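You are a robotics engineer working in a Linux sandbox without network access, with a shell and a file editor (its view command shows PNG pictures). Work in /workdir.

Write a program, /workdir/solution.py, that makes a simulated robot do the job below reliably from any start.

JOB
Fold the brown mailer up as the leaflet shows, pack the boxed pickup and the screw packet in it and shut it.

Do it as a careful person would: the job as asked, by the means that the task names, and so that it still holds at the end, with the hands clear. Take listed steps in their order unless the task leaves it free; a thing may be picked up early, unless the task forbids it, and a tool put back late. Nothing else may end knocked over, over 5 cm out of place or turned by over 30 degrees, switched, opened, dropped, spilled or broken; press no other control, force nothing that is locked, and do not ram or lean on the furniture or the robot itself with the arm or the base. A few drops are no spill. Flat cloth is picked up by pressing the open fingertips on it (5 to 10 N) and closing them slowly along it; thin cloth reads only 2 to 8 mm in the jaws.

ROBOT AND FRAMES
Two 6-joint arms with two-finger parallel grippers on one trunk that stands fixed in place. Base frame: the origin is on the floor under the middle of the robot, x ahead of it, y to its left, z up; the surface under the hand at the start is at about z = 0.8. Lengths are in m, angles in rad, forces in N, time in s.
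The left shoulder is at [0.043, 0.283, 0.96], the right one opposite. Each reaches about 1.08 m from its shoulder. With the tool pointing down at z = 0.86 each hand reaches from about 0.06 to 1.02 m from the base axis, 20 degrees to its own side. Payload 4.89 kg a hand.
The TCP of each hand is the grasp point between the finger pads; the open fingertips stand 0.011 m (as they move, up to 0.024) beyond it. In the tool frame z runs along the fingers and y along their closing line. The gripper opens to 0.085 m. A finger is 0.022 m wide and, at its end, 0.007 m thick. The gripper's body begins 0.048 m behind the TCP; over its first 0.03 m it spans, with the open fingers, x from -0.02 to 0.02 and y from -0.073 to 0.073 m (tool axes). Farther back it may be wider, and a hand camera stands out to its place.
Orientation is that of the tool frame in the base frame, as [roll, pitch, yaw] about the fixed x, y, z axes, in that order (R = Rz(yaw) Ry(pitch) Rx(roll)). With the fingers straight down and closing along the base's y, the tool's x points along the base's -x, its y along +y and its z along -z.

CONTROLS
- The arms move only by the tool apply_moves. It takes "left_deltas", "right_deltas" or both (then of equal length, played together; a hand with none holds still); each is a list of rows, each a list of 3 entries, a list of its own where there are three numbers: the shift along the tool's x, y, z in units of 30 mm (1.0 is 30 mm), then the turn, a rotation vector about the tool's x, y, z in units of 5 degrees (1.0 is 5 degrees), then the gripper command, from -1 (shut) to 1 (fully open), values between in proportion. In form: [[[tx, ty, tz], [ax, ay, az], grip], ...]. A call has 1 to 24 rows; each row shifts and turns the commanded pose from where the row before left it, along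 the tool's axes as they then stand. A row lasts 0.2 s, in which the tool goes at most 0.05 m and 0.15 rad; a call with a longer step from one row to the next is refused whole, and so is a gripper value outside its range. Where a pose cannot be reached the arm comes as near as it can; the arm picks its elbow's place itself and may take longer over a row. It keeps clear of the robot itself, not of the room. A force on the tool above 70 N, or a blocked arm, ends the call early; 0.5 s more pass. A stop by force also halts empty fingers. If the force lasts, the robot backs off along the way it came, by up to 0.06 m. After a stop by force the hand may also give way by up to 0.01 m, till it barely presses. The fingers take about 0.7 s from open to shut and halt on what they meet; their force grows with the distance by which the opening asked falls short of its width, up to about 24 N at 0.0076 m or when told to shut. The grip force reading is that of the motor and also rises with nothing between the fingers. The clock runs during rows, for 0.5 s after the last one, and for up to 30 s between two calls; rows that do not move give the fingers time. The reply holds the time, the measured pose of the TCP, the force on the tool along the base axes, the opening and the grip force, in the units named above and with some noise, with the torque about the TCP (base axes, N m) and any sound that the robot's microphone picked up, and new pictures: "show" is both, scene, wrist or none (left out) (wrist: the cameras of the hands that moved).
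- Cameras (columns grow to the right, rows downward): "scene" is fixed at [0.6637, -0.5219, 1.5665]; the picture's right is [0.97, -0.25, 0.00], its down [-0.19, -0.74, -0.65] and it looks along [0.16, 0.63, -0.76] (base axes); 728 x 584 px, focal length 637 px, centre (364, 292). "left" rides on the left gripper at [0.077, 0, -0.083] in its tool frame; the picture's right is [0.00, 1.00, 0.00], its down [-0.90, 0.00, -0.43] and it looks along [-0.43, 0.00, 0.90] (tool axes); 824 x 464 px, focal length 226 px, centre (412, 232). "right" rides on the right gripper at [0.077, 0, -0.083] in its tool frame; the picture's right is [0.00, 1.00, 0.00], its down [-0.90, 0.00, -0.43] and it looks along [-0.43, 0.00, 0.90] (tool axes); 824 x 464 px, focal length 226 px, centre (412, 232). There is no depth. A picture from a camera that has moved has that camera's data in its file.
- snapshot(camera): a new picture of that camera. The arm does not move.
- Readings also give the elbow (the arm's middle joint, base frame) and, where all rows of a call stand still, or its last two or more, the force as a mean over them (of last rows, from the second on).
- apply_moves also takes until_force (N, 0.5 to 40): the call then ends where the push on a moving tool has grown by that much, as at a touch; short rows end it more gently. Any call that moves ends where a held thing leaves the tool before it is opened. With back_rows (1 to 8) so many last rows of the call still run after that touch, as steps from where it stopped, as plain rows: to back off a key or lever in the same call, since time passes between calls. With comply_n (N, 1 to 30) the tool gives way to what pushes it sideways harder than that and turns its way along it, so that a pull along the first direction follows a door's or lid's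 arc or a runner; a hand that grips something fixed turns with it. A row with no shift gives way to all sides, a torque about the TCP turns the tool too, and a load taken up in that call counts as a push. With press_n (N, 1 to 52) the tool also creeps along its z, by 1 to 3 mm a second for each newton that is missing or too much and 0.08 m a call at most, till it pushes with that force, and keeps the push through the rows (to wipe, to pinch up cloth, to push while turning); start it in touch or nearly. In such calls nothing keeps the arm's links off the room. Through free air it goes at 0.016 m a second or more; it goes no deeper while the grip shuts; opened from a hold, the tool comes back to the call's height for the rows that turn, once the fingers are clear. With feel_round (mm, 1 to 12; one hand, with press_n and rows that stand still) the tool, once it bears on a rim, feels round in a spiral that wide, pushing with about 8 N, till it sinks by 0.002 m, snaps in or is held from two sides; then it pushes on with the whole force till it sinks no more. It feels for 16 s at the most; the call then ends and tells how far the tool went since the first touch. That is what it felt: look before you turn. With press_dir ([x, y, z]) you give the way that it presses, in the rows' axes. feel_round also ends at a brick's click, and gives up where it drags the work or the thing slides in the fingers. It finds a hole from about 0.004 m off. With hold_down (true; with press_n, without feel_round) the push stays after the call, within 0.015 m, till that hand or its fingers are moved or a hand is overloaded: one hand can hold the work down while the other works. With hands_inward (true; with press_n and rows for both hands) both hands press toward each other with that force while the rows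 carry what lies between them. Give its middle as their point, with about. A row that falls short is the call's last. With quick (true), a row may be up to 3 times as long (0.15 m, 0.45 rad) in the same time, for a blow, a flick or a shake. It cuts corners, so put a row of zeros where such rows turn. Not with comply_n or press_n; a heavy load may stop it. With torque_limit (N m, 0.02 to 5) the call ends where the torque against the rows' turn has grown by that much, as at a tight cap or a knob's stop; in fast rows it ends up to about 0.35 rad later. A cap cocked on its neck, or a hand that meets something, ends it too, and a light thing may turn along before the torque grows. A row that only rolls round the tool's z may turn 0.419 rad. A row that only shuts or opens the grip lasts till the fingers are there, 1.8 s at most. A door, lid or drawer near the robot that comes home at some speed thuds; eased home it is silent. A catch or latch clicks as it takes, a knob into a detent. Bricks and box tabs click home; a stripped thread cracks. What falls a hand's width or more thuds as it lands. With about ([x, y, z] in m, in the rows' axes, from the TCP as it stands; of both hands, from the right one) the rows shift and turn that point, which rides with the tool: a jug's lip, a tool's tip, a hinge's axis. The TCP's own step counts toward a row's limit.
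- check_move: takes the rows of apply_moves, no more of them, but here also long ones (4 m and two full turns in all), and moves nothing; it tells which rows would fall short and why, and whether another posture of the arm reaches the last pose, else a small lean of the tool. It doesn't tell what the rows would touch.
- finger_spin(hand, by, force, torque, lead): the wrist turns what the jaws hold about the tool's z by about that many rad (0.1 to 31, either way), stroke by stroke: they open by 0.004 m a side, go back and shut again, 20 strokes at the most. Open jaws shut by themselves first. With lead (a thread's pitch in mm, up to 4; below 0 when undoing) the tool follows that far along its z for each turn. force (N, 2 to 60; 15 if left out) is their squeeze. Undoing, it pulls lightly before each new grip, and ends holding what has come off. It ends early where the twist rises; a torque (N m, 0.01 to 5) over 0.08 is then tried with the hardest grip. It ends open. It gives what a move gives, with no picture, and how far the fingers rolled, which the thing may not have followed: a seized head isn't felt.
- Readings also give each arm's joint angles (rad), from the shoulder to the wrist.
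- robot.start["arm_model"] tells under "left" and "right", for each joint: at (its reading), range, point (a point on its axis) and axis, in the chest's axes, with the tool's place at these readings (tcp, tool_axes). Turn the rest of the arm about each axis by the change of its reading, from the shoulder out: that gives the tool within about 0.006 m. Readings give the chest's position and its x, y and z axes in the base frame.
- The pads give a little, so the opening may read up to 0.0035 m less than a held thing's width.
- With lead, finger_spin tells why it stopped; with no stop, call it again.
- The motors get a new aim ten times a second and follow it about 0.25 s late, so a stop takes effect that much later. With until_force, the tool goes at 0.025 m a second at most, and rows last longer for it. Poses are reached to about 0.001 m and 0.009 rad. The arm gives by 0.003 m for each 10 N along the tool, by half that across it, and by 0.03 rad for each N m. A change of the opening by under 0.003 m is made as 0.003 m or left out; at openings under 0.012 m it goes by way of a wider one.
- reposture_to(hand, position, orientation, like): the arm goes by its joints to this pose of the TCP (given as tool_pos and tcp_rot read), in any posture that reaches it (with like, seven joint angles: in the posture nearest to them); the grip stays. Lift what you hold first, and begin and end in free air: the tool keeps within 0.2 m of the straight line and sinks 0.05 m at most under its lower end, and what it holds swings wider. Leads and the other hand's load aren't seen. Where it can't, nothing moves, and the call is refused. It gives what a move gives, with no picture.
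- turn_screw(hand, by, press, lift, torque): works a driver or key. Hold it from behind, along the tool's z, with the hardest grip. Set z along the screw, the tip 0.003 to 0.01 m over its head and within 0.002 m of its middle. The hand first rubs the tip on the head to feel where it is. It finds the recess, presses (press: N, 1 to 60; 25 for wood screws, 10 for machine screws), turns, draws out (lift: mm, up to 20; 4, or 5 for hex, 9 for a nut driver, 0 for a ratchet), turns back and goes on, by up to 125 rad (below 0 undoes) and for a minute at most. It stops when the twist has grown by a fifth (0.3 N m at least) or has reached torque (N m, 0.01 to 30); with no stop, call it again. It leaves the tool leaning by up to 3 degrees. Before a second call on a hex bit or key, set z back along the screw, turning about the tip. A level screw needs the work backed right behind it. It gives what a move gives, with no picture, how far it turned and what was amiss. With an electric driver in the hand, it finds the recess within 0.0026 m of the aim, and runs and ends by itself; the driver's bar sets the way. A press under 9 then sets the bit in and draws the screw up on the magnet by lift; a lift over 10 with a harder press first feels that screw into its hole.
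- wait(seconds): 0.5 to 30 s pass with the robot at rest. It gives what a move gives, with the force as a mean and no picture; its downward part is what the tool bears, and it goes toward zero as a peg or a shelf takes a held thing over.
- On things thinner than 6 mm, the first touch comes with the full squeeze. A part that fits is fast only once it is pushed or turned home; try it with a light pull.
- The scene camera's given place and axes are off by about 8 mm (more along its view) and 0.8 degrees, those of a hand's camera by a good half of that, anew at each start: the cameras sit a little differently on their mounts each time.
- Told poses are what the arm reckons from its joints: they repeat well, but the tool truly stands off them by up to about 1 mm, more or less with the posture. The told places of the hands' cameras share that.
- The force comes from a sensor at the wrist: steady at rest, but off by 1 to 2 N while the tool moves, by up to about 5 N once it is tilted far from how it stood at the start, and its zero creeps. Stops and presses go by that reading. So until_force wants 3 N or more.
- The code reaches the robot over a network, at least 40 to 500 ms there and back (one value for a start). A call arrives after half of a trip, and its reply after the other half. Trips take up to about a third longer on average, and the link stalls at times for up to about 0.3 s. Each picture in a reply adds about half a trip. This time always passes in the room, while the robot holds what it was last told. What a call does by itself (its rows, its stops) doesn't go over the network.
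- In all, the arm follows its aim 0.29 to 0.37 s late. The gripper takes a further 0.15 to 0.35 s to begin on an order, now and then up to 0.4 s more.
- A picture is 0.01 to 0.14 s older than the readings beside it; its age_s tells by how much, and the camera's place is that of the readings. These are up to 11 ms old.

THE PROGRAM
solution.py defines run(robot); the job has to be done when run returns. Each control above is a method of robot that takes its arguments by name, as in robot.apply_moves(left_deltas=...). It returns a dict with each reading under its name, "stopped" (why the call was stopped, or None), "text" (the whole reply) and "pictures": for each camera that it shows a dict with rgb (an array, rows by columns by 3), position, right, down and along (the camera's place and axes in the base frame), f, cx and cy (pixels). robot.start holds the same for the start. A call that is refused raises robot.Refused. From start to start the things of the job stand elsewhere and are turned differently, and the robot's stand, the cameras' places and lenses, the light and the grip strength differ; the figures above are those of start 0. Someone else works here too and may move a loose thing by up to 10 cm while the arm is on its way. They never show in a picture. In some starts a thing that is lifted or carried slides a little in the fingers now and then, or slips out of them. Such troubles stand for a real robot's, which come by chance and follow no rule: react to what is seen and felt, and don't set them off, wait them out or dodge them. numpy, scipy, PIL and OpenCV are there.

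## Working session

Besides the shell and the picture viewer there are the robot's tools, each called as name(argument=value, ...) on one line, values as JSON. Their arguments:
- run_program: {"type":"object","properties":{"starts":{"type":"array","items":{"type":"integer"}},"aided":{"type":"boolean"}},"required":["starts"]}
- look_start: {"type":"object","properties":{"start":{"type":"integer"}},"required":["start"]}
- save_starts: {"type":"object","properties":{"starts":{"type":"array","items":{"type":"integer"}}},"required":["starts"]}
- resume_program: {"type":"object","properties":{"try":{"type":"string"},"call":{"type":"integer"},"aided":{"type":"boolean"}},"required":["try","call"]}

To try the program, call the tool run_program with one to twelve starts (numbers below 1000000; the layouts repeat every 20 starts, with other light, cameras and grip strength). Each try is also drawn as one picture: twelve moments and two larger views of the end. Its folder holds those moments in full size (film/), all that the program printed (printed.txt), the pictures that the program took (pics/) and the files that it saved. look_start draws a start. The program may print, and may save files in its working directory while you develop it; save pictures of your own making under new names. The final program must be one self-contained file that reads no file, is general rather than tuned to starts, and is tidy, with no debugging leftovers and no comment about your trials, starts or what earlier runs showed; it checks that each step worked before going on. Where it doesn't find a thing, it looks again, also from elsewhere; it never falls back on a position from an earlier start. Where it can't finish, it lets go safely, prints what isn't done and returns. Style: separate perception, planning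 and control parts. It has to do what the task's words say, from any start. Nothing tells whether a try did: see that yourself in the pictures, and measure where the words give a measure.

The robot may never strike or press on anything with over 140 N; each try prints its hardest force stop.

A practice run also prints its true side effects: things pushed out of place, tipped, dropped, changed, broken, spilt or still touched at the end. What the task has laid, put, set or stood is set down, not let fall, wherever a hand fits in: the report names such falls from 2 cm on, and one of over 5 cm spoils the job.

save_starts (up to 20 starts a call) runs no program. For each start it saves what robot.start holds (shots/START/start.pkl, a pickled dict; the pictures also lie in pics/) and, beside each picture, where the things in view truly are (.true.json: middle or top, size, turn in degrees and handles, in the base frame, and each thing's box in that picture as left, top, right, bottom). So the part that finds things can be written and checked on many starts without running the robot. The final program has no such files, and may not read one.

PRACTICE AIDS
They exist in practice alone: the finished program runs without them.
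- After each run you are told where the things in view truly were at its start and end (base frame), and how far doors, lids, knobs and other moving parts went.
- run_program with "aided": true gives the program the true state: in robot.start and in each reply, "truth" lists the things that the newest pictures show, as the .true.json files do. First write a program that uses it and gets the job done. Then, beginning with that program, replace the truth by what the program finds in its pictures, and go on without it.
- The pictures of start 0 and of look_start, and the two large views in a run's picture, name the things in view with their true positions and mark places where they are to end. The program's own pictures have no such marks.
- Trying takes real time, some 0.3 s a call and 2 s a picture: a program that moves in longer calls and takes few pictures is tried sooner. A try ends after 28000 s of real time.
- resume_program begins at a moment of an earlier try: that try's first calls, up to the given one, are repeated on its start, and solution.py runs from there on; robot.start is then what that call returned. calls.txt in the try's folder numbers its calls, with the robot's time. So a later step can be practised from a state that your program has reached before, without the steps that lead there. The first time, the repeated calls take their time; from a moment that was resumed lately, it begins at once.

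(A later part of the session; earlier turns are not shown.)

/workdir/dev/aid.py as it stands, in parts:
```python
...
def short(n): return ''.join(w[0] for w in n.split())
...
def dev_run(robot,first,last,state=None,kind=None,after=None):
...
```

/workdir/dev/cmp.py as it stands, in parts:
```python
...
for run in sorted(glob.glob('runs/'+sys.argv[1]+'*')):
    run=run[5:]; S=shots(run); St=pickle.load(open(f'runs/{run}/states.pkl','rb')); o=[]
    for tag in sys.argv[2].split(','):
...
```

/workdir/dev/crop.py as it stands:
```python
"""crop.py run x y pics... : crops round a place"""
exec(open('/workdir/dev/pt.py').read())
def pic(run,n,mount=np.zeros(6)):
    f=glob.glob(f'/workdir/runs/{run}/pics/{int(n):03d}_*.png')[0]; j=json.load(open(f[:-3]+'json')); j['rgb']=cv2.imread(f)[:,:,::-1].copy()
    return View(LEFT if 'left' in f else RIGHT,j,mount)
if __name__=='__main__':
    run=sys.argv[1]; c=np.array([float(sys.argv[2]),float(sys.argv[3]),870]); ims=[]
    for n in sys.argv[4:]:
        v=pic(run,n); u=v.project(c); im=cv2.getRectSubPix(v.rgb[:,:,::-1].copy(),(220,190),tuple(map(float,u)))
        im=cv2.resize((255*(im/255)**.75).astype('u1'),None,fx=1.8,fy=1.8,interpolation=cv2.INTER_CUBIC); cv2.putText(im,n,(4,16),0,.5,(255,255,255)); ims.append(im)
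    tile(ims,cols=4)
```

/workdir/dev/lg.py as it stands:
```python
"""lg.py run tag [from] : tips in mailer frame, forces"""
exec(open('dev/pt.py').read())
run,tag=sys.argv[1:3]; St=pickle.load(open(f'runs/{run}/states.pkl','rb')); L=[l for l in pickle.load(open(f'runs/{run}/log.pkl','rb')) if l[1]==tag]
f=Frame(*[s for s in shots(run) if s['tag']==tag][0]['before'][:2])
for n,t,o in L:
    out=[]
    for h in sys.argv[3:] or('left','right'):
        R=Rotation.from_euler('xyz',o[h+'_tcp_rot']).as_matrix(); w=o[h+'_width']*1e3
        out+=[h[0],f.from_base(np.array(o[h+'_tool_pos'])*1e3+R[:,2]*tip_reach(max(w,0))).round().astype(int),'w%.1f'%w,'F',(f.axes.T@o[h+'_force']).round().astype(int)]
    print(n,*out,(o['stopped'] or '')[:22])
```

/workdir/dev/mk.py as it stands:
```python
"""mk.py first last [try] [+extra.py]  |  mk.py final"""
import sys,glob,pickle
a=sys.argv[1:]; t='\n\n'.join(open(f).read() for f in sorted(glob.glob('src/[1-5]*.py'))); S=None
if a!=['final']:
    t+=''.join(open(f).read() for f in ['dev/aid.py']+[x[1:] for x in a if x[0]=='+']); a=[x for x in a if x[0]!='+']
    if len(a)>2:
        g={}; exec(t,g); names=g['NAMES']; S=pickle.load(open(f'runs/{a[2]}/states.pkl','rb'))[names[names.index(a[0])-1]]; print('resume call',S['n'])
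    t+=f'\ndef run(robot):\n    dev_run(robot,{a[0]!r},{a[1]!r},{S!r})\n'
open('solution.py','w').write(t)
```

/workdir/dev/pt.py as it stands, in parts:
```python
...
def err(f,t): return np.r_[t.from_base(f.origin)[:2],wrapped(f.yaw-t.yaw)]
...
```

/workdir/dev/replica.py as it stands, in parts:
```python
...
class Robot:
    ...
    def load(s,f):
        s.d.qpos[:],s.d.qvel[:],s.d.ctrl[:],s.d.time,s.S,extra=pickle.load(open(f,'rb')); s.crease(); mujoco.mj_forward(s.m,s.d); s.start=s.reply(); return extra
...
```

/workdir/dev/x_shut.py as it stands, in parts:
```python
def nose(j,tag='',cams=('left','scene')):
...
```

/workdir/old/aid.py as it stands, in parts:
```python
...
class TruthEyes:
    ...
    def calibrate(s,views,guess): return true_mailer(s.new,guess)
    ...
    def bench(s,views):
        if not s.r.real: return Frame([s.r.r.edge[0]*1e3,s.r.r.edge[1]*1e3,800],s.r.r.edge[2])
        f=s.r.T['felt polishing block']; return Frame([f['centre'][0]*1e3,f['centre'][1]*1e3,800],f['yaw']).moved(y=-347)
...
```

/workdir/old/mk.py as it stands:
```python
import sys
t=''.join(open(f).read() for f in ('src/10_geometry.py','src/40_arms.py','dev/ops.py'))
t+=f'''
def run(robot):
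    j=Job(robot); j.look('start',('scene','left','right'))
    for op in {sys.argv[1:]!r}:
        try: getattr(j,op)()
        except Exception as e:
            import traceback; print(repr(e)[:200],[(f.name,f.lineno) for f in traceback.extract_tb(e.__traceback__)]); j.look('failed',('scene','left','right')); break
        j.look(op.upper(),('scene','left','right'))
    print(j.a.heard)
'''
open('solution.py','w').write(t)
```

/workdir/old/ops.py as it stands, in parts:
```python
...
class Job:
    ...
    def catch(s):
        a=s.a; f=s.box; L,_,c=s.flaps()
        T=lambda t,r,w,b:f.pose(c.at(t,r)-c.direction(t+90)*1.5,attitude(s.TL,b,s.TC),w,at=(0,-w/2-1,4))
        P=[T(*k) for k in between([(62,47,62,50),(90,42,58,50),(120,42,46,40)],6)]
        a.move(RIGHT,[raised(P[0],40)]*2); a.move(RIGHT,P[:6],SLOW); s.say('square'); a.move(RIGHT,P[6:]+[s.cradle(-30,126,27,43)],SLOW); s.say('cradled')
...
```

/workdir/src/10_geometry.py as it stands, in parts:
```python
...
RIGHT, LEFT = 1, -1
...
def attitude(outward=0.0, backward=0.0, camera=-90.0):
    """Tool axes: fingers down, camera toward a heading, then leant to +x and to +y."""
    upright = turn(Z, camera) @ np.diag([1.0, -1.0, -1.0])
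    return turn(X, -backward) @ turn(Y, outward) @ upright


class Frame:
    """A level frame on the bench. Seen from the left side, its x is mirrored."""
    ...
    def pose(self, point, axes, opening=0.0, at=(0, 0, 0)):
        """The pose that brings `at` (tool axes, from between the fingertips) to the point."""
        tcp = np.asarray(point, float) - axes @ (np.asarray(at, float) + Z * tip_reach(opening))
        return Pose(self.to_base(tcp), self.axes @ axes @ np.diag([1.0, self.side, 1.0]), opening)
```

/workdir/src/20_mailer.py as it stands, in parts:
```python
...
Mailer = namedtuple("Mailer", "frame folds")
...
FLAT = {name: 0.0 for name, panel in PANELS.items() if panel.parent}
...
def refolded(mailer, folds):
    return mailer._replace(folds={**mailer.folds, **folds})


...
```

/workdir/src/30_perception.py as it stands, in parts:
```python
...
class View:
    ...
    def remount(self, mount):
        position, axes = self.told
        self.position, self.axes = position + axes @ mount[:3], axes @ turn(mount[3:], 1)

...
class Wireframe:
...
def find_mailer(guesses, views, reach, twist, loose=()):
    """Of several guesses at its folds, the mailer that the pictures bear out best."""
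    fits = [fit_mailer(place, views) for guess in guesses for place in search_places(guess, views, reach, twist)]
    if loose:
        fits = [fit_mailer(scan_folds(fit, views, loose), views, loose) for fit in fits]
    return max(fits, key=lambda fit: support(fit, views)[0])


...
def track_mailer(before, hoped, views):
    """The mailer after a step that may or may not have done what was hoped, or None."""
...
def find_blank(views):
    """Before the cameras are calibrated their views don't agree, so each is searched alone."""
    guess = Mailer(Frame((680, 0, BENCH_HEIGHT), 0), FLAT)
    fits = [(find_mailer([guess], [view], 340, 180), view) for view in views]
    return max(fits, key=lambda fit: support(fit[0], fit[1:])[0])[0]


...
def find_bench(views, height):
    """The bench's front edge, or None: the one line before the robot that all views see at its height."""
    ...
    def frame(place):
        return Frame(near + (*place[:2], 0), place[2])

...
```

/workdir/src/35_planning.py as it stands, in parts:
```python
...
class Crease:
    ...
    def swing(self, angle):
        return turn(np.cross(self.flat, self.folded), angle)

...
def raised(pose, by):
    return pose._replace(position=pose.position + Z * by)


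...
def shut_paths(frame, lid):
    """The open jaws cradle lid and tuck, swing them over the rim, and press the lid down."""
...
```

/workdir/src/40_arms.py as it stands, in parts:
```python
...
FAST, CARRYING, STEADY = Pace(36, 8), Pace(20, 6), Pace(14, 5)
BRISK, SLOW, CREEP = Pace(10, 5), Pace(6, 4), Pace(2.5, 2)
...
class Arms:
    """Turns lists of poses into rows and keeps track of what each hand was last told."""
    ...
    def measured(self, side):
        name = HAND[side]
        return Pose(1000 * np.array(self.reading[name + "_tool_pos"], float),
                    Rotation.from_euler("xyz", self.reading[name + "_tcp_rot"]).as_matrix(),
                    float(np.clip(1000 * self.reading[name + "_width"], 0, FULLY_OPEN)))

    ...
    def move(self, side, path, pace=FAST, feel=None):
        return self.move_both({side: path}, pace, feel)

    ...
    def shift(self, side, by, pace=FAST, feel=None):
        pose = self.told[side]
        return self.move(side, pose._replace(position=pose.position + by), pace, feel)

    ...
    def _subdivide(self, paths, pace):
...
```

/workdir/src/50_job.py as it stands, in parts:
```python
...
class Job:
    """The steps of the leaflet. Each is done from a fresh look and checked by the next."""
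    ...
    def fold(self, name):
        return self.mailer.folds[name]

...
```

View /workdir/view/p.jpg

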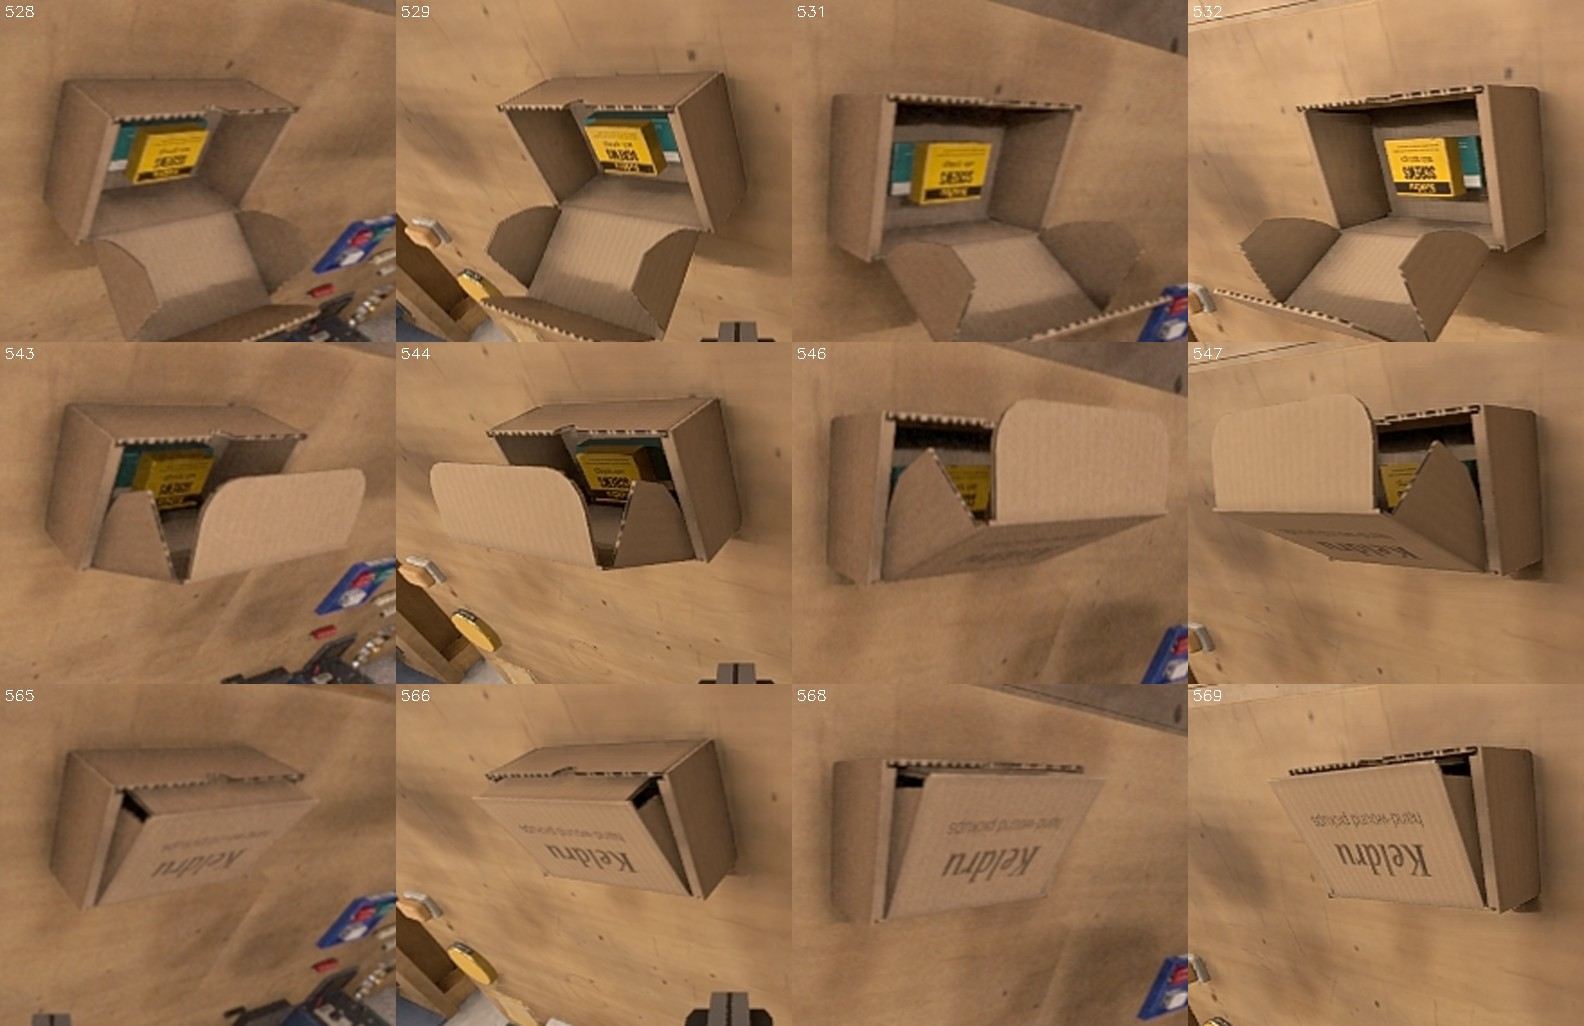

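```bash
cd /workdir && ls -t dev | head -30; cat dev/t_shut.py; tail -40 runs/050_start5/solution.py | cut -c1-260 | head -40
```

```text
crop.py
mk.py
t_flip.py
t_flip2.py
strokes.py
t_shut.py
aid.py
x_shut.py
replica.py
cmp.py
lg.py
pt.py
sim.py
t_item.py
t_stage.py
x_lock.py
mkx.py
lay.py
reach.py
kin.py
vis.py
"""replica trials of the shut: exec, then trial(...)"""
import sys,time,os,glob; sys.path.insert(0,'dev')
from replica import Robot
import kin, mujoco
for f in sorted(glob.glob('src/[1-5]*.py'))+['dev/aid.py']: exec(compile(open(f).read(),f,'exec'))
Eyes.view=lambda s,side:s.robot.snapshot(camera=HAND[side])
class SimJob(DevJob):
    def glance(s,side): pass
def trial(do=None,mu=.4,mup=.6,tuck=1.,lid=1.,dy=0,dx=0,dz=0,dl=0,sprung=None,quiet=False,trace=False,state='st/awingL.pkl',keep=None,film=None,reach=False):
    B=Frame([0,0,0],-100).moved(y=420)
    r=Robot(edge=(*B.origin[:2]/1e3,B.yaw),mu=mu,mup=mup); S,Q=r.load(state); r.start['arm_model']=kin.AM
    r.wd[r.hn.index('tuck flap')]*=tuck; r.wd[r.hn.index('lid')]*=lid
    if sprung:
        for n,v in zip(('lid','tuck flap'),sprung): i=r.hn.index(n); r.d.qpos[r.qa[i]]=np.radians(v); r.S['rest'][i]=v-3*(n=='lid')
        r.run(r.S['cmd'],r.S['cmd'],.5); r.start={**r.start,**r.reply()}
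    sp=Spy(r); sp.said=[]; j=sp.job=SimJob(sp); j.restore(S); j.mailer=true_mailer(sp.T,None); f0=j.mailer.frame
    j.mailer=j.mailer._replace(frame=f0.moved(dx,dy)); j.level+=dz; j.expect({'lid':j.fold('lid')+dl}); rec=[]; run=r.run
    def spy(*a,**k):
        o=run(*a,**k); m=true_mailer({t['name']:t for t in r.reply()['truth']},None); l,t=m.folds['lid'],m.folds['tuck flap']
        rec.append([l,t,*tuck_crease(l).outside(t,52)[1:],*f0.from_base(m.frame.origin)[:2],wrapped(m.frame.yaw-f0.yaw),r.reply()['truth'][0]['tilt'],*(f0.axes.T@r.force('right'))[1:],r.force('left')[2]]); return o
    r.run=spy; msg=''
    try: (do or Job.swing_lid_in)(j)
    except Trouble as e: msg=str(e)[:50]
    R=np.array(rec); i=np.argmax(R[:,3]<62)
    if trace:
        for k in range(0,len(R),trace): print(k,'l %.0f t %.0f tip %.0f %.0f box %.1f %.1f %.1f tilt %d F %.1f %.1f L %.0f'%tuple(R[k]))
    if quiet: return '%.0f(%.0f..%.0f%s)'%(R[i,2]+45,R[:,5].min(),R[:,5].max(),' F%.0f l%.0f'%(R[:,9].max(),R[-1,0]) if R[:,9].max()>12 or R[-1,0]<85 else '')
    print(f'mu {mu} pad {mup} tuck {tuck} lid {lid} d {dx} {dy} {dz}: margin %.0f  box y %.0f..%.0f yaw %.0f Fmax %.0f end l %.0f t %.0f'%(R[i,2]+45,R[:,5].min(),R[:,5].max(),abs(R[:,6]).max(),R[:,9].max(),*R[-1,:2]),msg,flush=True)
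    if reach:
        w=o=(9,)
        for i,(P,_) in list(enumerate(r.log))[::2]:
            for h in Q:
                Q[h],e=kin.follow(h,Q[h],*P[h]); c,k=kin.body(h,Q[h]); l,jn=kin.limits(h,Q[h])
                if l<.1: c,k=l/10-.01,('joint',str(jn))
                if e>.003: c,k=-.099,('reach',)
                w=min(w,(c,h[0],i,'-'.join(k)))
            c,k=kin.other(Q['left'],Q['right']); o=min(o,(c,i,k))
        print(w,o,r.contacts())
    if keep: j.mailer=true_mailer({t['name']:t for t in r.reply()['truth']},None); r.save(keep,(j.state(),Q))
    if film: r.film('view/s.jpg',**film)
    return r

CASES=(dict(mup=.9),dict(mu=.28,mup=.9),dict(mup=.4),dict(tuck=1.3,lid=.8,mup=.7),dict(tuck=.8,lid=1.3,mup=.9),dict(dy=-3,dz=3,mup=1.),dict(dy=3,dz=3,mup=1.),dict(dy=-3,dz=-3,mup=1.),dict(dy=3,dz=-3,mup=1.),dict(mup=1.,dl=5),dict(mup=1.,dl=-5),dict(mup=1.3))
def table(**kw): print(*[trial(quiet=True,**{**k,**kw}) for k in CASES],flush=True)
src=open('src/35_planning.py').read(); src=src[src.index('def shut_paths'):src.index('def press_home_path')]
def variant(keys,press,depth=4):
    t=re.sub(r'between\(\[\(lid, 126.*?\], 3\)',f'between({keys}, 3)',src,flags=re.S).replace('at=(0, 0, 4)',f'at=(0, 0, {depth})')
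    t=re.sub(r'press = .*?1\.5\)\]',f'press = [frame.pose(LID_CREASE.outside(angle, radius), over_lid(lean), gap, at=(0, gap / 2, {depth})) for angle, radius, gap, lean in between({press}, 1.5)]',t,flags=re.S)
    exec(t,globals()); c,s,p=shut_paths(Frame((0,0,0),0),-30); print(keys,depth,[(round(q.opening),round(np.degrees(np.arctan2(-q.axes[1,2],-q.axes[2,2])))) for q in c[-1:]+s[:1]+s[-5:]])
        m=s.mailer; t=true_mailer(r.new,m)
        def off(l,a,b,lim): d=[*b.from_base(a.origin)[:2],wrapped(a.yaw-b.yaw)]; return [l+'(%.0f %.0f %.0f)'%tuple(d)] if np.abs(d).max()>lim else []
        print(tag,'#%d'%r.n,*off('d',m.frame,hope.frame,3),*off('ERR',m.frame,t.frame,2),*[f'{short(n)}={a:.0f}'+(f'/{t.folds[n]:.0f}' if abs(a-t.folds[n])>4 else '') for n,a in m.folds.items() if abs(a-old.folds[n])>3 or abs(a-t.folds[n])>16],*(['F%.0f'%r.fma
    def state(s): return dict(bench=(s.bench.origin.tolist(),s.bench.yaw),mailer=plain(s.mailer),told={h:(p.position.tolist(),p.axes.tolist(),float(p.opening)) for h,p in s.arms.told.items()},n=s.arms.robot.n,mounts={h:v.tolist() for h,v in s.eyes.mounts.items
    def restore(s,S):
        s.bench=Frame(*S['bench']); s.level=800.; s.mailer=s.last_seen=Mailer(Frame(*S['mailer'][:2]),S['mailer'][2]); s.arms.robot.n=S['n']
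        s.arms.told={h:Pose(np.array(p[0]),np.array(p[1]),p[2]) for h,p in S['told'].items()}; s.eyes.mounts={h:np.array(v) for h,v in S['mounts'].items()}; s.shoulders={h:np.array(v) for h,v in S['shoulders'].items()}
def dev_run(robot,first,last,state=None,kind=None,after=None):
    r=Spy(robot); r.said=[]; j=r.job=(kind or DevJob)(r); states={}
    if state: j.restore(state)
    for k in range(NAMES.index(first),NAMES.index(last)+1):
        n=r.tag=NAMES[k]
        try:
            if k: j.carry_out(list(j.steps())[k-1])
            else: j.survey(); print('edge %.0f yaw %.1f z %.1f'%(j.bench.origin@j.bench.axes[:,1],j.bench.yaw+90,j.level),'#%d'%r.n,end='; ')
            states[n]=j.state()
            if after: after(n,j)
        except Exception as e:
            import traceback; print('FAILED',n,repr(e)[:200],[(f.name,f.lineno) for f in traceback.extract_tb(e.__traceback__)][1:],r.said); break
    if r.real: pickle.dump(r.shots,open('shots.pkl','wb')); pickle.dump(states,open('states.pkl','wb')); pickle.dump(r.log,open('log.pkl','wb'))

def nose(j,tag='',cams=('left','scene')):
    r=j.arms.robot; T={}; f=j.frame(); P='brown mailer '
    for c in cams:
        r.new={}; r.snapshot(camera=c); T.update(r.new)
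        if all(P+k in T for k in('lid','tuck flap')): break
    g=lambda k:T.get(P+k,{'now':np.nan})['now']; o=[f.from_base(np.array(T[P+k]['pivot'])*1e3).round().astype(int) for k in('left outer wall','right outer wall','tuck flap') if P+k in T]
    m=j.arms.measured(RIGHT)
    print(tag,'l %.0f t %.0f w %.0f %.0f'%tuple(map(g,('lid','tuck flap','left lid wing','right lid wing'))),'tip',tuck_crease(g('lid')).outside(g('tuck flap'),52)[1:].round(),*o,'F',(f.axes.T@j.arms.force(RIGHT)).round().astype(int),'w %.0f/%.0f'%(m.opening,j

_mv=Arms.move
def _move(s,side,path,pace=FAST,feel=None):
    if pace==SLOW and isinstance(path,list) and len(path)>15:
        P=s._subdivide({side:path},SLOW)[side][1:]; n=len(P)
        for a,b in zip((0,24,n-14,n-10,n-6),(24,n-14,n-10,n-6,n)): _mv(s,side,P[a:b]); nose(s.robot.job,b)
    else: return _mv(s,side,path,pace,feel)
Arms.move=_move

def run(robot):
    dev_run(robot,'shut','shut',{'bench': ([391.2615087779761, -13.663152959026394, 802.7634867834021], -91.9999999999996), 'mailer': ([505.55426357582695, -7.19616814586397, 802.7634867834021], -93.97895038933292, {'front wall': 89.77410275616755, 'back wall'
```

```bash
cd /workdir && cat dev/x_shut.py | cut -c1-420; cat > dev/mkr.py <<'EOF'
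"""mkr.py run call step like_run : state for resuming an unaided try after the look that ends at `call`; step = the step just done"""
import sys; A=sys.argv[1:]; __name__='x'; exec(open('/workdir/dev/crop.py').read())
run,call,step,like=A[0],int(A[1]),A[2],A[3]
calls=[int(l.split()[0]) for l in open(f'runs/{run}/calls.txt') if 'snapshot' in l]
nums=sorted({int(os.path.basename(f)[:3]) for f in glob.glob(f'runs/{run}/pics/*.png')})[-len(calls):]
V=[pic(run,n) for n in nums[:14]]; M,b=calibrate(find_blank(V[4:6]),V[6:]); [v.remount(M[v.side]) for v in V]; bench=find_bench(V[:4],b.frame.origin[2])
S=pickle.load(open(f'runs/{like}/states.pkl','rb'))[step]; k=calls.index(call); W=[pic(run,n) for n in nums[k-3:k+1]]; [v.remount(M[v.side]) for v in W]
g=Mailer(Frame([*S['mailer'][0][:2],b.frame.origin[2]],S['mailer'][1]),S['mailer'][2]); h=refolded(g,{n:g.folds[n]+.1 for n in FLAT if 'wing' in n and g.folds[n]>30})
m=track_mailer(g,h,W); print(m.frame.origin,m.frame.yaw,{short(n):round(a) for n,a in m.folds.items()})
told={}
for v in W[2:]:
    p=Frame((0,0,800),-90,v.side).pose((195,20,195),attitude(28,-5)); told[v.side]=((v.told[0]-p.axes@(77,0,-83)).tolist(),p.axes.tolist(),0.)
S.update(bench=(bench.origin.tolist(),bench.yaw),mailer=(m.frame.origin.tolist(),m.frame.yaw,{k:float(v) for k,v in m.folds.items()}),told=told,n=call,mounts={h:v.tolist() for h,v in M.items()},measured=True)
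f=f'runs/{run}/states.pkl'; D=pickle.load(open(f,'rb')) if os.path.exists(f) else {}; D[step]=S; pickle.dump(D,open(f,'wb')); print(told)
EOF
python3 - <<'EOF'
p='/workdir/dev/aid.py'; t=open(p).read()
t=t.replace("def dev_run(","        if S.get('measured'): s.arms.told={h:p._replace(position=s.arms.measured(h).position) for h,p in s.arms.told.items()}\ndef dev_run(")
open(p,'w').write(t)
EOF
python3 dev/mkr.py 053_start25 479 wingL 047_start5
```

```text
def nose(j,tag='',cams=('left','scene')):
    r=j.arms.robot; T={}; f=j.frame(); P='brown mailer '
    for c in cams:
        r.new={}; r.snapshot(camera=c); T.update(r.new)
        if all(P+k in T for k in('lid','tuck flap')): break
    g=lambda k:T.get(P+k,{'now':np.nan})['now']; o=[f.from_base(np.array(T[P+k]['pivot'])*1e3).round().astype(int) for k in('left outer wall','right outer wall','tuck flap') if P+k in T]
    m=j.arms.measured(RIGHT)
    print(tag,'l %.0f t %.0f w %.0f %.0f'%tuple(map(g,('lid','tuck flap','left lid wing','right lid wing'))),'tip',tuck_crease(g('lid')).outside(g('tuck flap'),52)[1:].round(),*o,'F',(f.axes.T@j.arms.force(RIGHT)).round().astype(int),'w %.0f/%.0f'%(m.opening,j.arms.told[RIGHT].opening))
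[504.   -5.7 800.3] -89.24534789246977 {'fw': 91, 'bw': 91, 'l': -32, 'tf': 76, 'rfe': 90, 'rbe': 86, 'row': 89, 'rwt': 100, 'riw': 89, 'rlw': 90, 'lfe': 89, 'lbe': 85, 'low': 88, 'lwt': 99, 'liw': 91, 'llw': 89}
{1: ([553.3941698738831, -213.233860288771, 1016.8052122035582], [[-0.9961946980917457, -0.04091714275350857, 0.07695395326287656], [-4.1725340759206037e-16, 0.8829475928589272, 0.4694715627858909], [-0.08715574274765828, 0.4676850817521505, -0.8795877106989324]], 0.0), -1: ([553.0941698738832, 201.23386028877104, 1018.0052122035582], [[-0.9961946980917457, 0.04091714275350818, 0.07695395326287678], [-2.5145908740324617e-17, 0.8829475928589272, -0.4694715627858909], [-0.08715574274765828, -0.4676850817521505, -0.8795877106989324]], 0.0)}
```

```bash
cd /workdir && cat > dev/x_trace.py <<'EOF'

_mv=Arms.move
def _move(s,side,path,pace=FAST,feel=None):
    if pace==SLOW and isinstance(path,list) and len(path)>15:
        P=s._subdivide({side:path},SLOW)[side][1:]; n=len(P); cuts=[0,14,22,28,n-8,n-4,n]
        for a,b in zip(cuts,cuts[1:]):
            if b>a: _mv(s,side,P[a:b]); nose(s.robot.job,b)
    else: return _mv(s,side,path,pace,feel)
Arms.move=_move
EOF
python3 dev/mk.py shut shut 053_start25 +dev/x_shut.py +dev/x_trace.py
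```

```text
resume call 479
```

resume_program(try="053_start25", call=479, aided=true)

```text
start 25: the program ran to its end; ended at 1199 s after 34 calls; force stops 0; side effects: none; picture: runs/054_start25/film.png
truly, at the start (base frame, m): brown mailer middle [0.768, -0.108, 0.801], turned 79.0 degrees; boxed pickup middle [0.915, 0.114, 0.809], turned -78.0 degrees; brown mailer inside top [0.764, -0.107, 0.803], turned 79.0 degrees; screw packet middle [0.909, -0.337, 0.808], turned -118.0 degrees; brown mailer left inner wall middle [0.733, -0.287, 0.801], turned to -0.0 degrees (shut 90.0, open 0.0); brown mailer left wall top middle [0.739, -0.256, 0.801], turned to -0.0 degrees (shut 90.0, open 0.0); brown mailer left back ear middle [0.675, -0.196, 0.801], turned to 0.0 degrees (shut 90.0, open 0.0); brown mailer left lid wing middle [0.602, -0.175, 0.801], turned to 0.0 degrees (shut 90.0, open 0.0); brown mailer left outer wall middle [0.746, -0.223, 0.801], turned to -0.0 degrees (shut 90.0, open 0.0); brown mailer right lid wing middle [0.64, 0.018, 0.801], turned to 0.0 degrees (shut 90.0, open 0.0); brown mailer left front ear middle [0.821, -0.225, 0.801], turned to -0.0 degrees (shut 90.0, open 0.0); brown mailer back wall middle [0.693, -0.093, 0.801], turned to -0.0 degrees (shut 90.0, open 0.0); brown mailer lid middle [0.62, -0.079, 0.801], turned to -0.0 degrees (shut 90.0, open 0.0); brown mailer tuck flap middle [0.551, -0.065, 0.801], turned to -0.0 degrees (shut 90.0, open 0.0); brown mailer right back ear middle [0.715, 0.01, 0.801], turned to 0.0 degrees (shut 90.0, open 0.0); felt polishing block middle [0.713, -0.598, 0.818], turned -92.0 degrees
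truly, at the end (base frame, m): brown mailer left wall top middle [0.5, 0.079, 0.861], turned to 89.4 degrees (shut 90.0, open 0.0); brown mailer right wall top middle [0.5, -0.091, 0.861], turned to 90.4 degrees (shut 90.0, open 0.0); brown mailer left outer wall middle [0.5, 0.082, 0.831], turned to 89.5 degrees (shut 90.0, open 0.0); brown mailer left lid wing middle [0.502, 0.071, 0.838], turned to 89.7 degrees (shut 90.0, open 0.0); brown mailer right outer wall middle [0.5, -0.095, 0.831], turned to 89.5 degrees (shut 90.0, open 0.0); brown mailer right lid wing middle [0.501, -0.083, 0.838], turned to 88.9 degrees (shut 90.0, open 0.0); brown mailer left inner wall middle [0.5, 0.075, 0.832], turned to 89.9 degrees (shut 90.0, open 0.0); brown mailer right inner wall middle [0.5, -0.087, 0.832], turned to 88.9 degrees (shut 90.0, open 0.0); brown mailer lid middle [0.5, -0.006, 0.859], turned to 90.7 degrees (shut 90.0, open 0.0); brown mailer back wall middle [0.546, -0.006, 0.831], turned to 91.2 degrees (shut 90.0, open 0.0); brown mailer tuck flap middle [0.456, -0.006, 0.832], turned to 88.9 degrees (shut 90.0, open 0.0); brown mailer front wall middle [0.453, -0.006, 0.831], turned to 89.2 degrees (shut 90.0, open 0.0); strings drawer middle [0.588, 0.236, 0.671], slid to 0.0 (shut 0.0, open 0.336); cloths drawer middle [0.569, -0.344, 0.671], slid to 0.0 (shut 0.0, open 0.336); nine-volt battery middle [0.716, 0.555, 0.812], turned -92.0 degrees
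truly, parts that move: brown mailer left inner wall turns from 90 (shut) to 0 (open) degrees: -0 at the start, -0 to 102.1 on the way, 89.9 at the end; brown mailer left wall top turns from 90 (shut) to 0 (open) degrees: -0 at the start, -0.4 to 98.8 on the way, 89.4 at the end; brown mailer left back ear turns from 90 (shut) to 0 (open) degrees: 0 at the start, -26.5 to 160.8 on the way, 89.4 at the end; brown mailer left lid wing turns from 90 (shut) to 0 (open) degrees: 0 at the start, -0.7 to 163.4 on the way, 89.7 at the end; brown mailer left outer wall turns from 90 (shut) to 0 (open) degrees: -0 at the start, -0 to 90.4 on the way, 89.5 at the end; brown mailer right lid wing turns from 90 (shut) to 0 (open) degrees: 0 at the start, 0 to 163.6 on the way, 88.9 at the end; brown mailer left front ear turns from 90 (shut) to 0 (open) degrees: -0 at the start, -24.3 to 169.4 on the way, 89.4 at the end; brown mailer back wall turns from 90 (shut) to 0 (open) degrees: -0 at the start, -0 to 147.3 on the way, 91.2 at the end
14 l -28 t 90 w 90 89 tip [ 42. 165.] [87  1  1] [  0  89 140] F [-1 -1  1] w 59/59
22 l -24 t 131 w 90 89 tip [ 33. 129.] [87  1  1] [ -1  84 142] F [-1 -1  2] w 32/32
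28 l -11 t 130 w 90 89 tip [ 18. 124.] [88  0  1] [  0  63 149] F [-2  0  0] w 33/32
54 l 58 t 129 w 90 89 tip [-24.  56.] [88 -1  1] [  0 -32 106] F [-2 -1  3] w 34/33
58 l 62 t 122 w 90 89 tip [-30.  50.] [88 -1  1] [  0 -36 100] F [-1  1  2] w 34/35
62 l 64 t 113 w 90 89 tip [-38.  48.] [88 -3  1] [  0 -38  98] F [ 0 -2  2] w 37/36
shut #502 d(1 -4 -1) l=74 tf=99; shut #513 l=90 tf=82;
```

```bash
cd /workdir && cat > dev/x_trace.py <<'EOF'

_mv=Arms.move
def _move(s,side,path,pace=FAST,feel=None):
    o=_mv(s,side,path,pace,feel)
    if isinstance(path,list) and len(path)>15: nose(s.robot.job,s.robot.n)
    return o
Arms.move=_move
EOF
python3 dev/mk.py shut shut 053_start25 +dev/x_shut.py +dev/x_trace.py; python3 dev/crop.py 053_start25 520 -5 535 555
```

```text
resume call 479
```

resume_program(try="053_start25", call=479, aided=true)

```text
start 25: the program ran to its end; ended at 1194 s after 26 calls; force stops 0; side effects: none; picture: runs/055_start25/film.png
truly, at the start (base frame, m): brown mailer middle [0.768, -0.108, 0.801], turned 79.0 degrees; boxed pickup middle [0.915, 0.114, 0.809], turned -78.0 degrees; brown mailer inside top [0.764, -0.107, 0.803], turned 79.0 degrees; screw packet middle [0.909, -0.337, 0.808], turned -118.0 degrees; brown mailer left inner wall middle [0.733, -0.287, 0.801], turned to -0.0 degrees (shut 90.0, open 0.0); brown mailer left wall top middle [0.739, -0.256, 0.801], turned to -0.0 degrees (shut 90.0, open 0.0); brown mailer left back ear middle [0.675, -0.196, 0.801], turned to 0.0 degrees (shut 90.0, open 0.0); brown mailer left lid wing middle [0.602, -0.175, 0.801], turned to 0.0 degrees (shut 90.0, open 0.0); brown mailer left outer wall middle [0.746, -0.223, 0.801], turned to -0.0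 degrees (shut 90.0, open 0.0); brown mailer right lid wing middle [0.64, 0.018, 0.801], turned to 0.0 degrees (shut 90.0, open 0.0); brown mailer left front ear middle [0.821, -0.225, 0.801], turned to -0.0 degrees (shut 90.0, open 0.0); brown mailer back wall middle [0.693, -0.093, 0.801], turned to -0.0 degrees (shut 90.0, open 0.0); brown mailer lid middle [0.62, -0.079, 0.801], turned to -0.0 degrees (shut 90.0, open 0.0); brown mailer tuck flap middle [0.551, -0.065, 0.801], turned to -0.0 degrees (shut 90.0, open 0.0); brown mailer right back ear middle [0.715, 0.01, 0.801], turned to 0.0 degrees (shut 90.0, open 0.0); felt polishing block middle [0.713, -0.598, 0.818], turned -92.0 degrees
truly, at the end (base frame, m): brown mailer left wall top middle [0.501, 0.078, 0.861], turned to 89.4 degrees (shut 90.0, open 0.0); brown mailer right wall top middle [0.501, -0.092, 0.861], turned to 90.4 degrees (shut 90.0, open 0.0); brown mailer left outer wall middle [0.501, 0.082, 0.831], turned to 89.5 degrees (shut 90.0, open 0.0); brown mailer left lid wing middle [0.502, 0.07, 0.838], turned to 89.7 degrees (shut 90.0, open 0.0); brown mailer right outer wall middle [0.501, -0.096, 0.831], turned to 89.5 degrees (shut 90.0, open 0.0); brown mailer right lid wing middle [0.502, -0.084, 0.838], turned to 88.9 degrees (shut 90.0, open 0.0); brown mailer left inner wall middle [0.501, 0.074, 0.832], turned to 89.9 degrees (shut 90.0, open 0.0); brown mailer right inner wall middle [0.501, -0.088, 0.832], turned to 88.9 degrees (shut 90.0, open 0.0); brown mailer lid middle [0.501, -0.007, 0.859], turned to 90.4 degrees (shut 90.0, open 0.0); brown mailer back wall middle [0.547, -0.007, 0.831], turned to 91.2 degrees (shut 90.0, open 0.0); brown mailer tuck flap middle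 [0.457, -0.007, 0.832], turned to 89.2 degrees (shut 90.0, open 0.0); brown mailer front wall middle [0.454, -0.007, 0.831], turned to 89.2 degrees (shut 90.0, open 0.0); strings drawer middle [0.588, 0.236, 0.671], slid to 0.0 (shut 0.0, open 0.336); cloths drawer middle [0.569, -0.344, 0.671], slid to 0.0 (shut 0.0, open 0.336); nine-volt battery middle [0.716, 0.555, 0.812], turned -92.0 degrees
truly, parts that move: brown mailer left inner wall turns from 90 (shut) to 0 (open) degrees: -0 at the start, -0 to 89.9 on the way, 89.9 at the end; brown mailer left wall top turns from 90 (shut) to 0 (open) degrees: -0 at the start, -0 to 89.4 on the way, 89.4 at the end; brown mailer left back ear turns from 90 (shut) to 0 (open) degrees: 0 at the start, 0 to 89.4 on the way, 89.4 at the end; brown mailer left lid wing turns from 90 (shut) to 0 (open) degrees: 0 at the start, 0 to 89.8 on the way, 89.7 at the end; brown mailer left outer wall turns from 90 (shut) to 0 (open) degrees: -0 at the start, -0 to 89.5 on the way, 89.5 at the end; brown mailer right lid wing turns from 90 (shut) to 0 (open) degrees: 0 at the start, 0 to 88.9 on the way, 88.9 at the end; brown mailer left front ear turns from 90 (shut) to 0 (open) degrees: -0 at the start, -0 to 89.4 on the way, 89.4 at the end; brown mailer back wall turns from 90 (shut) to 0 (open) degrees: -0 at the start, -0 to 91.3 on the way, 91.2 at the end
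484 l 64 t 108 w 90 89 tip [-43.  48.] [89  0  1] [  1 -36  98] F [-1  0  2] w 37/36
486 l 87 t 93 w 90 89 tip [-45.  14.] [-87  -2   1] [89 -4  1] [  1 -48  64] F [0 0 4] w 60/60
shut #494 d(2 -4 -0) l=76 tf=96/101; shut #505 l=90 tf=84/89;
```

```bash
cd /workdir && python3 dev/crop.py 053_start25 495 -5 576 577 579 580 587 588 591 592; python3 dev/lg.py 055_start25 shut right; python3 dev/lg.py 054_start25 shut right | tail -6; for r in 051_start0 051_start2 051_start4 051_start6 051_start10 051_start11 051_start16 051_start18 052_start1 052_start3 052_start14 052_start19 052_start4 052_start9; do echo $r $(grep -o 'wingR #.*' runs/$r/printed.txt | sed 's/#[0-9]* //g; s/lost//g'); done
```

```text
480 r [  1 107 188] w69.9 F [-1 -1  0] 
482 r [  1  57 125] w32.1 F [-1 -1  2] 
483 r [ 1 -9 93] w32.7 F [-2 -1  3] 
484 r [  2 -22  81] w37.2 F [-1  0  2] 
486 r [  2 -35  49] w60.0 F [0 0 4] 
488 r [  2 -35  87] w59.1 F [-1 -1 -1] 
495 r [  2 -14 135] w0.0 F [0 0 0] 
497 r [  2 -14  95] w0.0 F [-1 -1  0] 
498 r [  2 -22  61] w0.0 F [-1  0  2] 
499 r [  2 -23 171] w0.0 F [-1 -1  0] 
495 r [  1 -34  49] w60.9 F [ 0 -1  4] 
496 r [  1 -35  87] w60.3 F [ 0 -1 -1] 
503 r [  0 -12 138] w0.0 F [0 0 0] 
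505 r [  0 -12  97] w0.0 F [-1  0  0] 
506 r [  0 -22  61] w0.0 F [0 0 2] 
507 r [  0 -23 170] w0.0 F [ 0 -1 -1] 
051_start0 wingR rlw=92; tuck tf=74; wingL llw=92; shut l=88 tf=87; shut #515;
051_start2 wingR rlw=89; tuck tf=73; wingL llw=90; shut d(1 -3 -0) l=89 tf=82; shut tf=86;
051_start4 wingR rlw=90; tuck tf=75; wingL llw=90; shut d(1 -3 1) ERR(-0 -2 1) l=90 tf=85; shut #573;
051_start6 wingR rlw=88; tuck tf=74; wingL llw=91; shut d(0 -4 -0) l=90 tf=82; shut tf=86;
051_start10 wingR rlw=89; tuck tf=75; wingL llw=90; shut l=89 tf=82; shut #513;
051_start11 wingR rlw=91; tuck tf=74; wingL llw=94; shut d(2 -5 -1) l=88 tf=80; shut tf=85;
051_start16 wingR d(4 -2 0) rlw=90; tuck d(4 -1 1) tf=76; wingL llw=93; shut d(0 -3 -1) l=91 tf=87; shut #514;
051_start18 wingR d(3 -2 0) rlw=88; tuck tf=74; wingL llw=92; shut l=88 tf=84; shut #509;
052_start1 wingR rlw=90; tuck tf=75; wingL llw=88; shut d(1 -5 -1) l=80 tf=96/101; shut l=90 tf=85;
052_start3 wingR rlw=88; tuck tf=75; wingL llw=89; shut d(1 -3 -0) l=88 tf=82/94; shut #513;
052_start14 wingR rlw=88; tuck tf=73; wingL d(1 -5 1) llw=89; shut d(2 -7 -2) l=75 tf=99; shut l=90 tf=86;
052_start19 wingR rlw=89; tuck tf=75; wingL llw=90; shut d(1 -7 -1) l=89 tf=88; shut tf=85;
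052_start4 wingR rlw=89; tuck tf=74; wingL llw=91; shut d(0 -4 -0) l=90 tf=83; shut #550;
052_start9 wingR rlw=89; tuck tf=74; wingL d(0 -3 0) llw=89; shut d(2 -4 -1) l=87 tf=91; shut #500;
```

View /workdir/view/p.jpg

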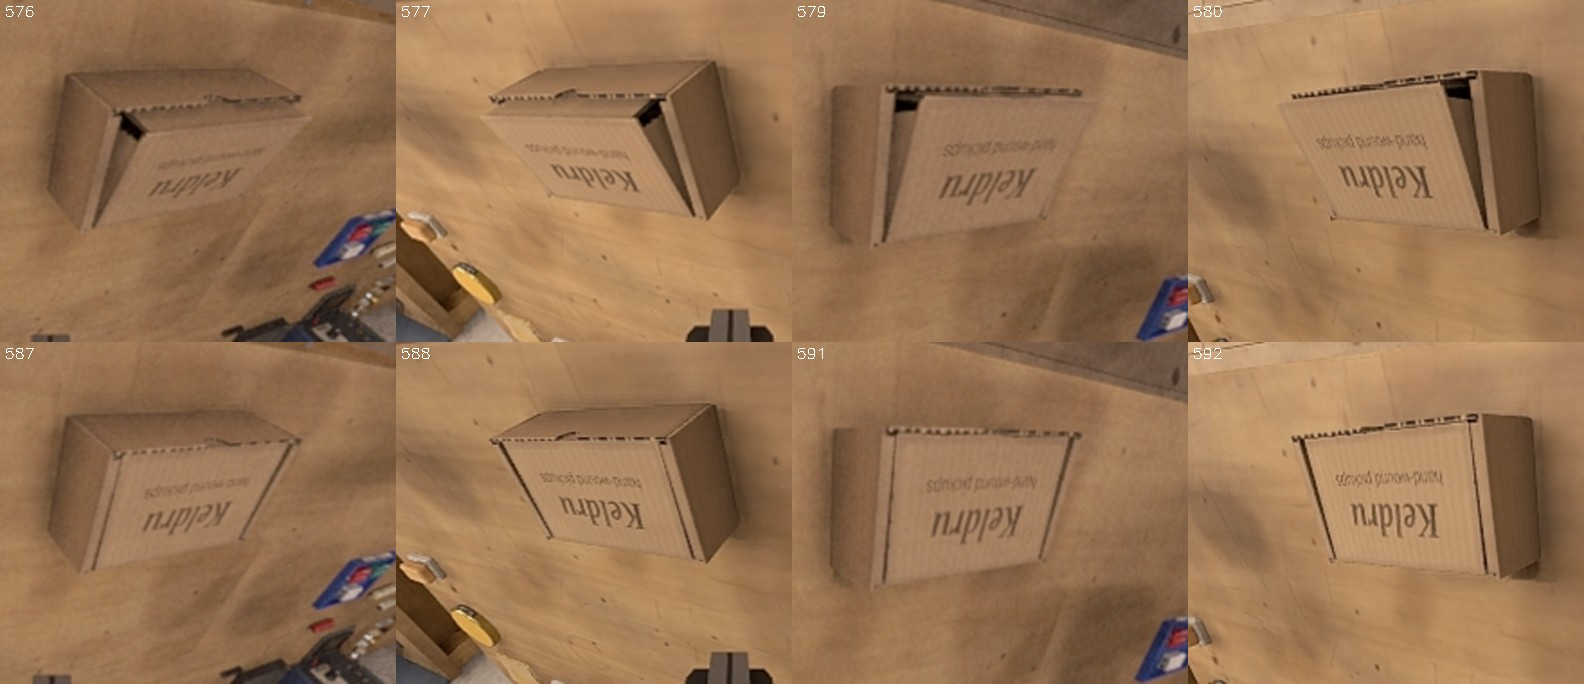

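```bash
cd /workdir && cat > dev/x_trace.py <<'EOF'

def _shut(j):
    a=j.arms; catch,swing,press=shut_paths(j.frame(RIGHT),j.fold('lid')); m=a.measured(RIGHT)
    print('off',j.frame().axes.T@(m.position-swing[-1].position),Rotation.from_matrix(m.axes.T@swing[-1].axes).as_rotvec(degrees=True),a.reading['stopped'])
    a.told[RIGHT]=swing[-1]._replace(position=m.position); nose(j,'s',('left','scene','right'))
    P=a._subdivide({RIGHT:press},CREEP)[RIGHT][1:]; print(len(P))
    for k in range(0,len(P),8): a.move(RIGHT,P[k:k+8],feel=18); nose(j,k)
    a.shift(RIGHT,40*Z,SLOW); nose(j,'up'); print(a.robot.said); raise ValueError
Job.shut_lid=_shut
EOF
python3 dev/mk.py shut shut 053_start25 +dev/x_shut.py +dev/x_trace.py
```

```text
resume call 479
```

resume_program(try="053_start25", call=484, aided=true)

```text
start 25: the program ran to its end; ended at 1172 s after 10 calls; force stops 0; side effects: none; picture: runs/056_start25/film.png
truly, at the start (base frame, m): brown mailer middle [0.768, -0.108, 0.801], turned 79.0 degrees; boxed pickup middle [0.915, 0.114, 0.809], turned -78.0 degrees; brown mailer inside top [0.764, -0.107, 0.803], turned 79.0 degrees; screw packet middle [0.909, -0.337, 0.808], turned -118.0 degrees; brown mailer left inner wall middle [0.733, -0.287, 0.801], turned to -0.0 degrees (shut 90.0, open 0.0); brown mailer left wall top middle [0.739, -0.256, 0.801], turned to -0.0 degrees (shut 90.0, open 0.0); brown mailer left back ear middle [0.675, -0.196, 0.801], turned to 0.0 degrees (shut 90.0, open 0.0); brown mailer left lid wing middle [0.602, -0.175, 0.801], turned to 0.0 degrees (shut 90.0, open 0.0); brown mailer left outer wall middle [0.746, -0.223, 0.801], turned to -0.0 degrees (shut 90.0, open 0.0); brown mailer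 right lid wing middle [0.64, 0.018, 0.801], turned to 0.0 degrees (shut 90.0, open 0.0); brown mailer left front ear middle [0.821, -0.225, 0.801], turned to -0.0 degrees (shut 90.0, open 0.0); brown mailer back wall middle [0.693, -0.093, 0.801], turned to -0.0 degrees (shut 90.0, open 0.0); brown mailer lid middle [0.62, -0.079, 0.801], turned to -0.0 degrees (shut 90.0, open 0.0); brown mailer tuck flap middle [0.551, -0.065, 0.801], turned to -0.0 degrees (shut 90.0, open 0.0); brown mailer right back ear middle [0.715, 0.01, 0.801], turned to 0.0 degrees (shut 90.0, open 0.0); felt polishing block middle [0.713, -0.598, 0.818], turned -92.0 degrees
truly, at the end (base frame, m): brown mailer middle [0.493, -0.005, 0.801], turned -89.0 degrees; brown mailer tuck flap middle [0.455, -0.006, 0.876], turned to 105.6 degrees (shut 90.0, open 0.0); brown mailer lid middle [0.499, -0.005, 0.881], turned to 62.7 degrees (shut 90.0, open 0.0); brown mailer front wall middle [0.446, -0.006, 0.831], turned to 89.4 degrees (shut 90.0, open 0.0); brown mailer right lid wing middle [0.492, -0.083, 0.862], turned to 88.7 degrees (shut 90.0, open 0.0); brown mailer right wall top middle [0.495, -0.09, 0.861], turned to 90.4 degrees (shut 90.0, open 0.0); brown mailer left lid wing middle [0.489, 0.072, 0.862], turned to 89.7 degrees (shut 90.0, open 0.0); brown mailer right inner wall middle [0.495, -0.087, 0.832], turned to 88.9 degrees (shut 90.0, open 0.0); brown mailer left wall top middle [0.492, 0.08, 0.861], turned to 89.4 degrees (shut 90.0, open 0.0); brown mailer back wall middle [0.54, -0.004, 0.831], turned to 90.3 degrees (shut 90.0, open 0.0); brown mailer right outer wall middle [0.495, -0.094, 0.831], turned to 89.5 degrees (shut 90.0, open 0.0); brown mailer left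 inner wall middle [0.492, 0.076, 0.832], turned to 89.9 degrees (shut 90.0, open 0.0); brown mailer left outer wall middle [0.492, 0.083, 0.831], turned to 89.5 degrees (shut 90.0, open 0.0); strings drawer middle [0.588, 0.236, 0.671], slid to 0.0 (shut 0.0, open 0.336); cloths drawer middle [0.569, -0.344, 0.671], slid to 0.0 (shut 0.0, open 0.336); nine-volt battery middle [0.716, 0.555, 0.812], turned -92.0 degrees
truly, parts that move: brown mailer left inner wall turns from 90 (shut) to 0 (open) degrees: -0 at the start, -0 to 89.9 on the way, 89.9 at the end; brown mailer left wall top turns from 90 (shut) to 0 (open) degrees: -0 at the start, -0 to 89.4 on the way, 89.4 at the end; brown mailer left back ear turns from 90 (shut) to 0 (open) degrees: 0 at the start, 0 to 89.4 on the way, 89.4 at the end; brown mailer left lid wing turns from 90 (shut) to 0 (open) degrees: 0 at the start, 0 to 89.8 on the way, 89.7 at the end; brown mailer left outer wall turns from 90 (shut) to 0 (open) degrees: -0 at the start, -0 to 89.5 on the way, 89.5 at the end; brown mailer right lid wing turns from 90 (shut) to 0 (open) degrees: 0 at the start, 0 to 88.8 on the way, 88.7 at the end; brown mailer left front ear turns from 90 (shut) to 0 (open) degrees: -0 at the start, -0 to 89.4 on the way, 89.4 at the end; brown mailer back wall turns from 90 (shut) to 0 (open) degrees: -0 at the start, -0 to 91.3 on the way, 90.3 at the end
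off [0.2492789  1.27058488 1.6641454 ] [ 0.31465022 -0.0366686   0.36998968] None
s l 58 t 129 w 90 89 tip [-24.  57.] [-88 -13   1] [ 88 -12   1] [  0 -44 107] F [-1 -1  4] w 37/36
21
0 l 64 t 108 w 90 89 tip [-42.  49.] [-89 -14   2] [ 88 -13   2] [  0 -50  98] F [0 1 5] w 51/50
8 l 75 t 116 w 90 89 tip [-31.  32.] [-89 -14   1] [ 88 -13   1] [  0 -55  82] F [-2 -4 15] w 62/56
16 l 82 t 118 w 90 89 tip [-26.  24.] [-89 -14   1] [ 88 -13   1] [  0 -56  72] F [-4 -3 20] w 67/60
up l 63 t 106 w 90 89 tip [-45.  51.] [-89 -11   1] [ 87 -10   1] [  0 -44 101] F [ 0 -1  0] w 60/60
['#487 lost']
FAILED shut ValueError() [('carry_out', 1441), ('_shut', 1532)] ['#487 lost']
```

```bash
cd /workdir && python3 - <<'EOF'
__name__='x'; exec(open('/workdir/dev/crop.py').read())
S=pickle.load(open('runs/053_start25/states.pkl','rb'))['wingL']; m=Mailer(Frame(*S['mailer'][:2]),S['mailer'][2])
v=pic('053_start25',535,np.array(S['mounts'][LEFT])); print(err(find_mailer([m],[v],45,12).frame,m.frame))
EOF
cat > dev/x_trace.py <<'EOF'

def _shut(j):
    a=j.arms; catch,swing,press=shut_paths(j.frame(RIGHT),j.fold('lid')); m=a.measured(RIGHT)
    a.told[RIGHT]=raised(catch[0],40); P=a._subdivide({RIGHT:catch+swing},SLOW)[RIGHT]
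    print('off',j.frame().axes.T@(m.position-P[24].position),Rotation.from_matrix(m.axes.T@P[24].axes).as_rotvec(degrees=True))
    a.told[RIGHT]=P[24]; nose(j,'s',('left','scene','right'))
    for k in range(25,len(P),8): a.move(RIGHT,P[k:k+8]); nose(j,k)
    raise ValueError
Job.shut_lid=_shut
EOF
python3 dev/mk.py shut shut 053_start25 +dev/x_shut.py +dev/x_trace.py
```

```text
[-0.2 -0.1  0.2]
resume call 479
```

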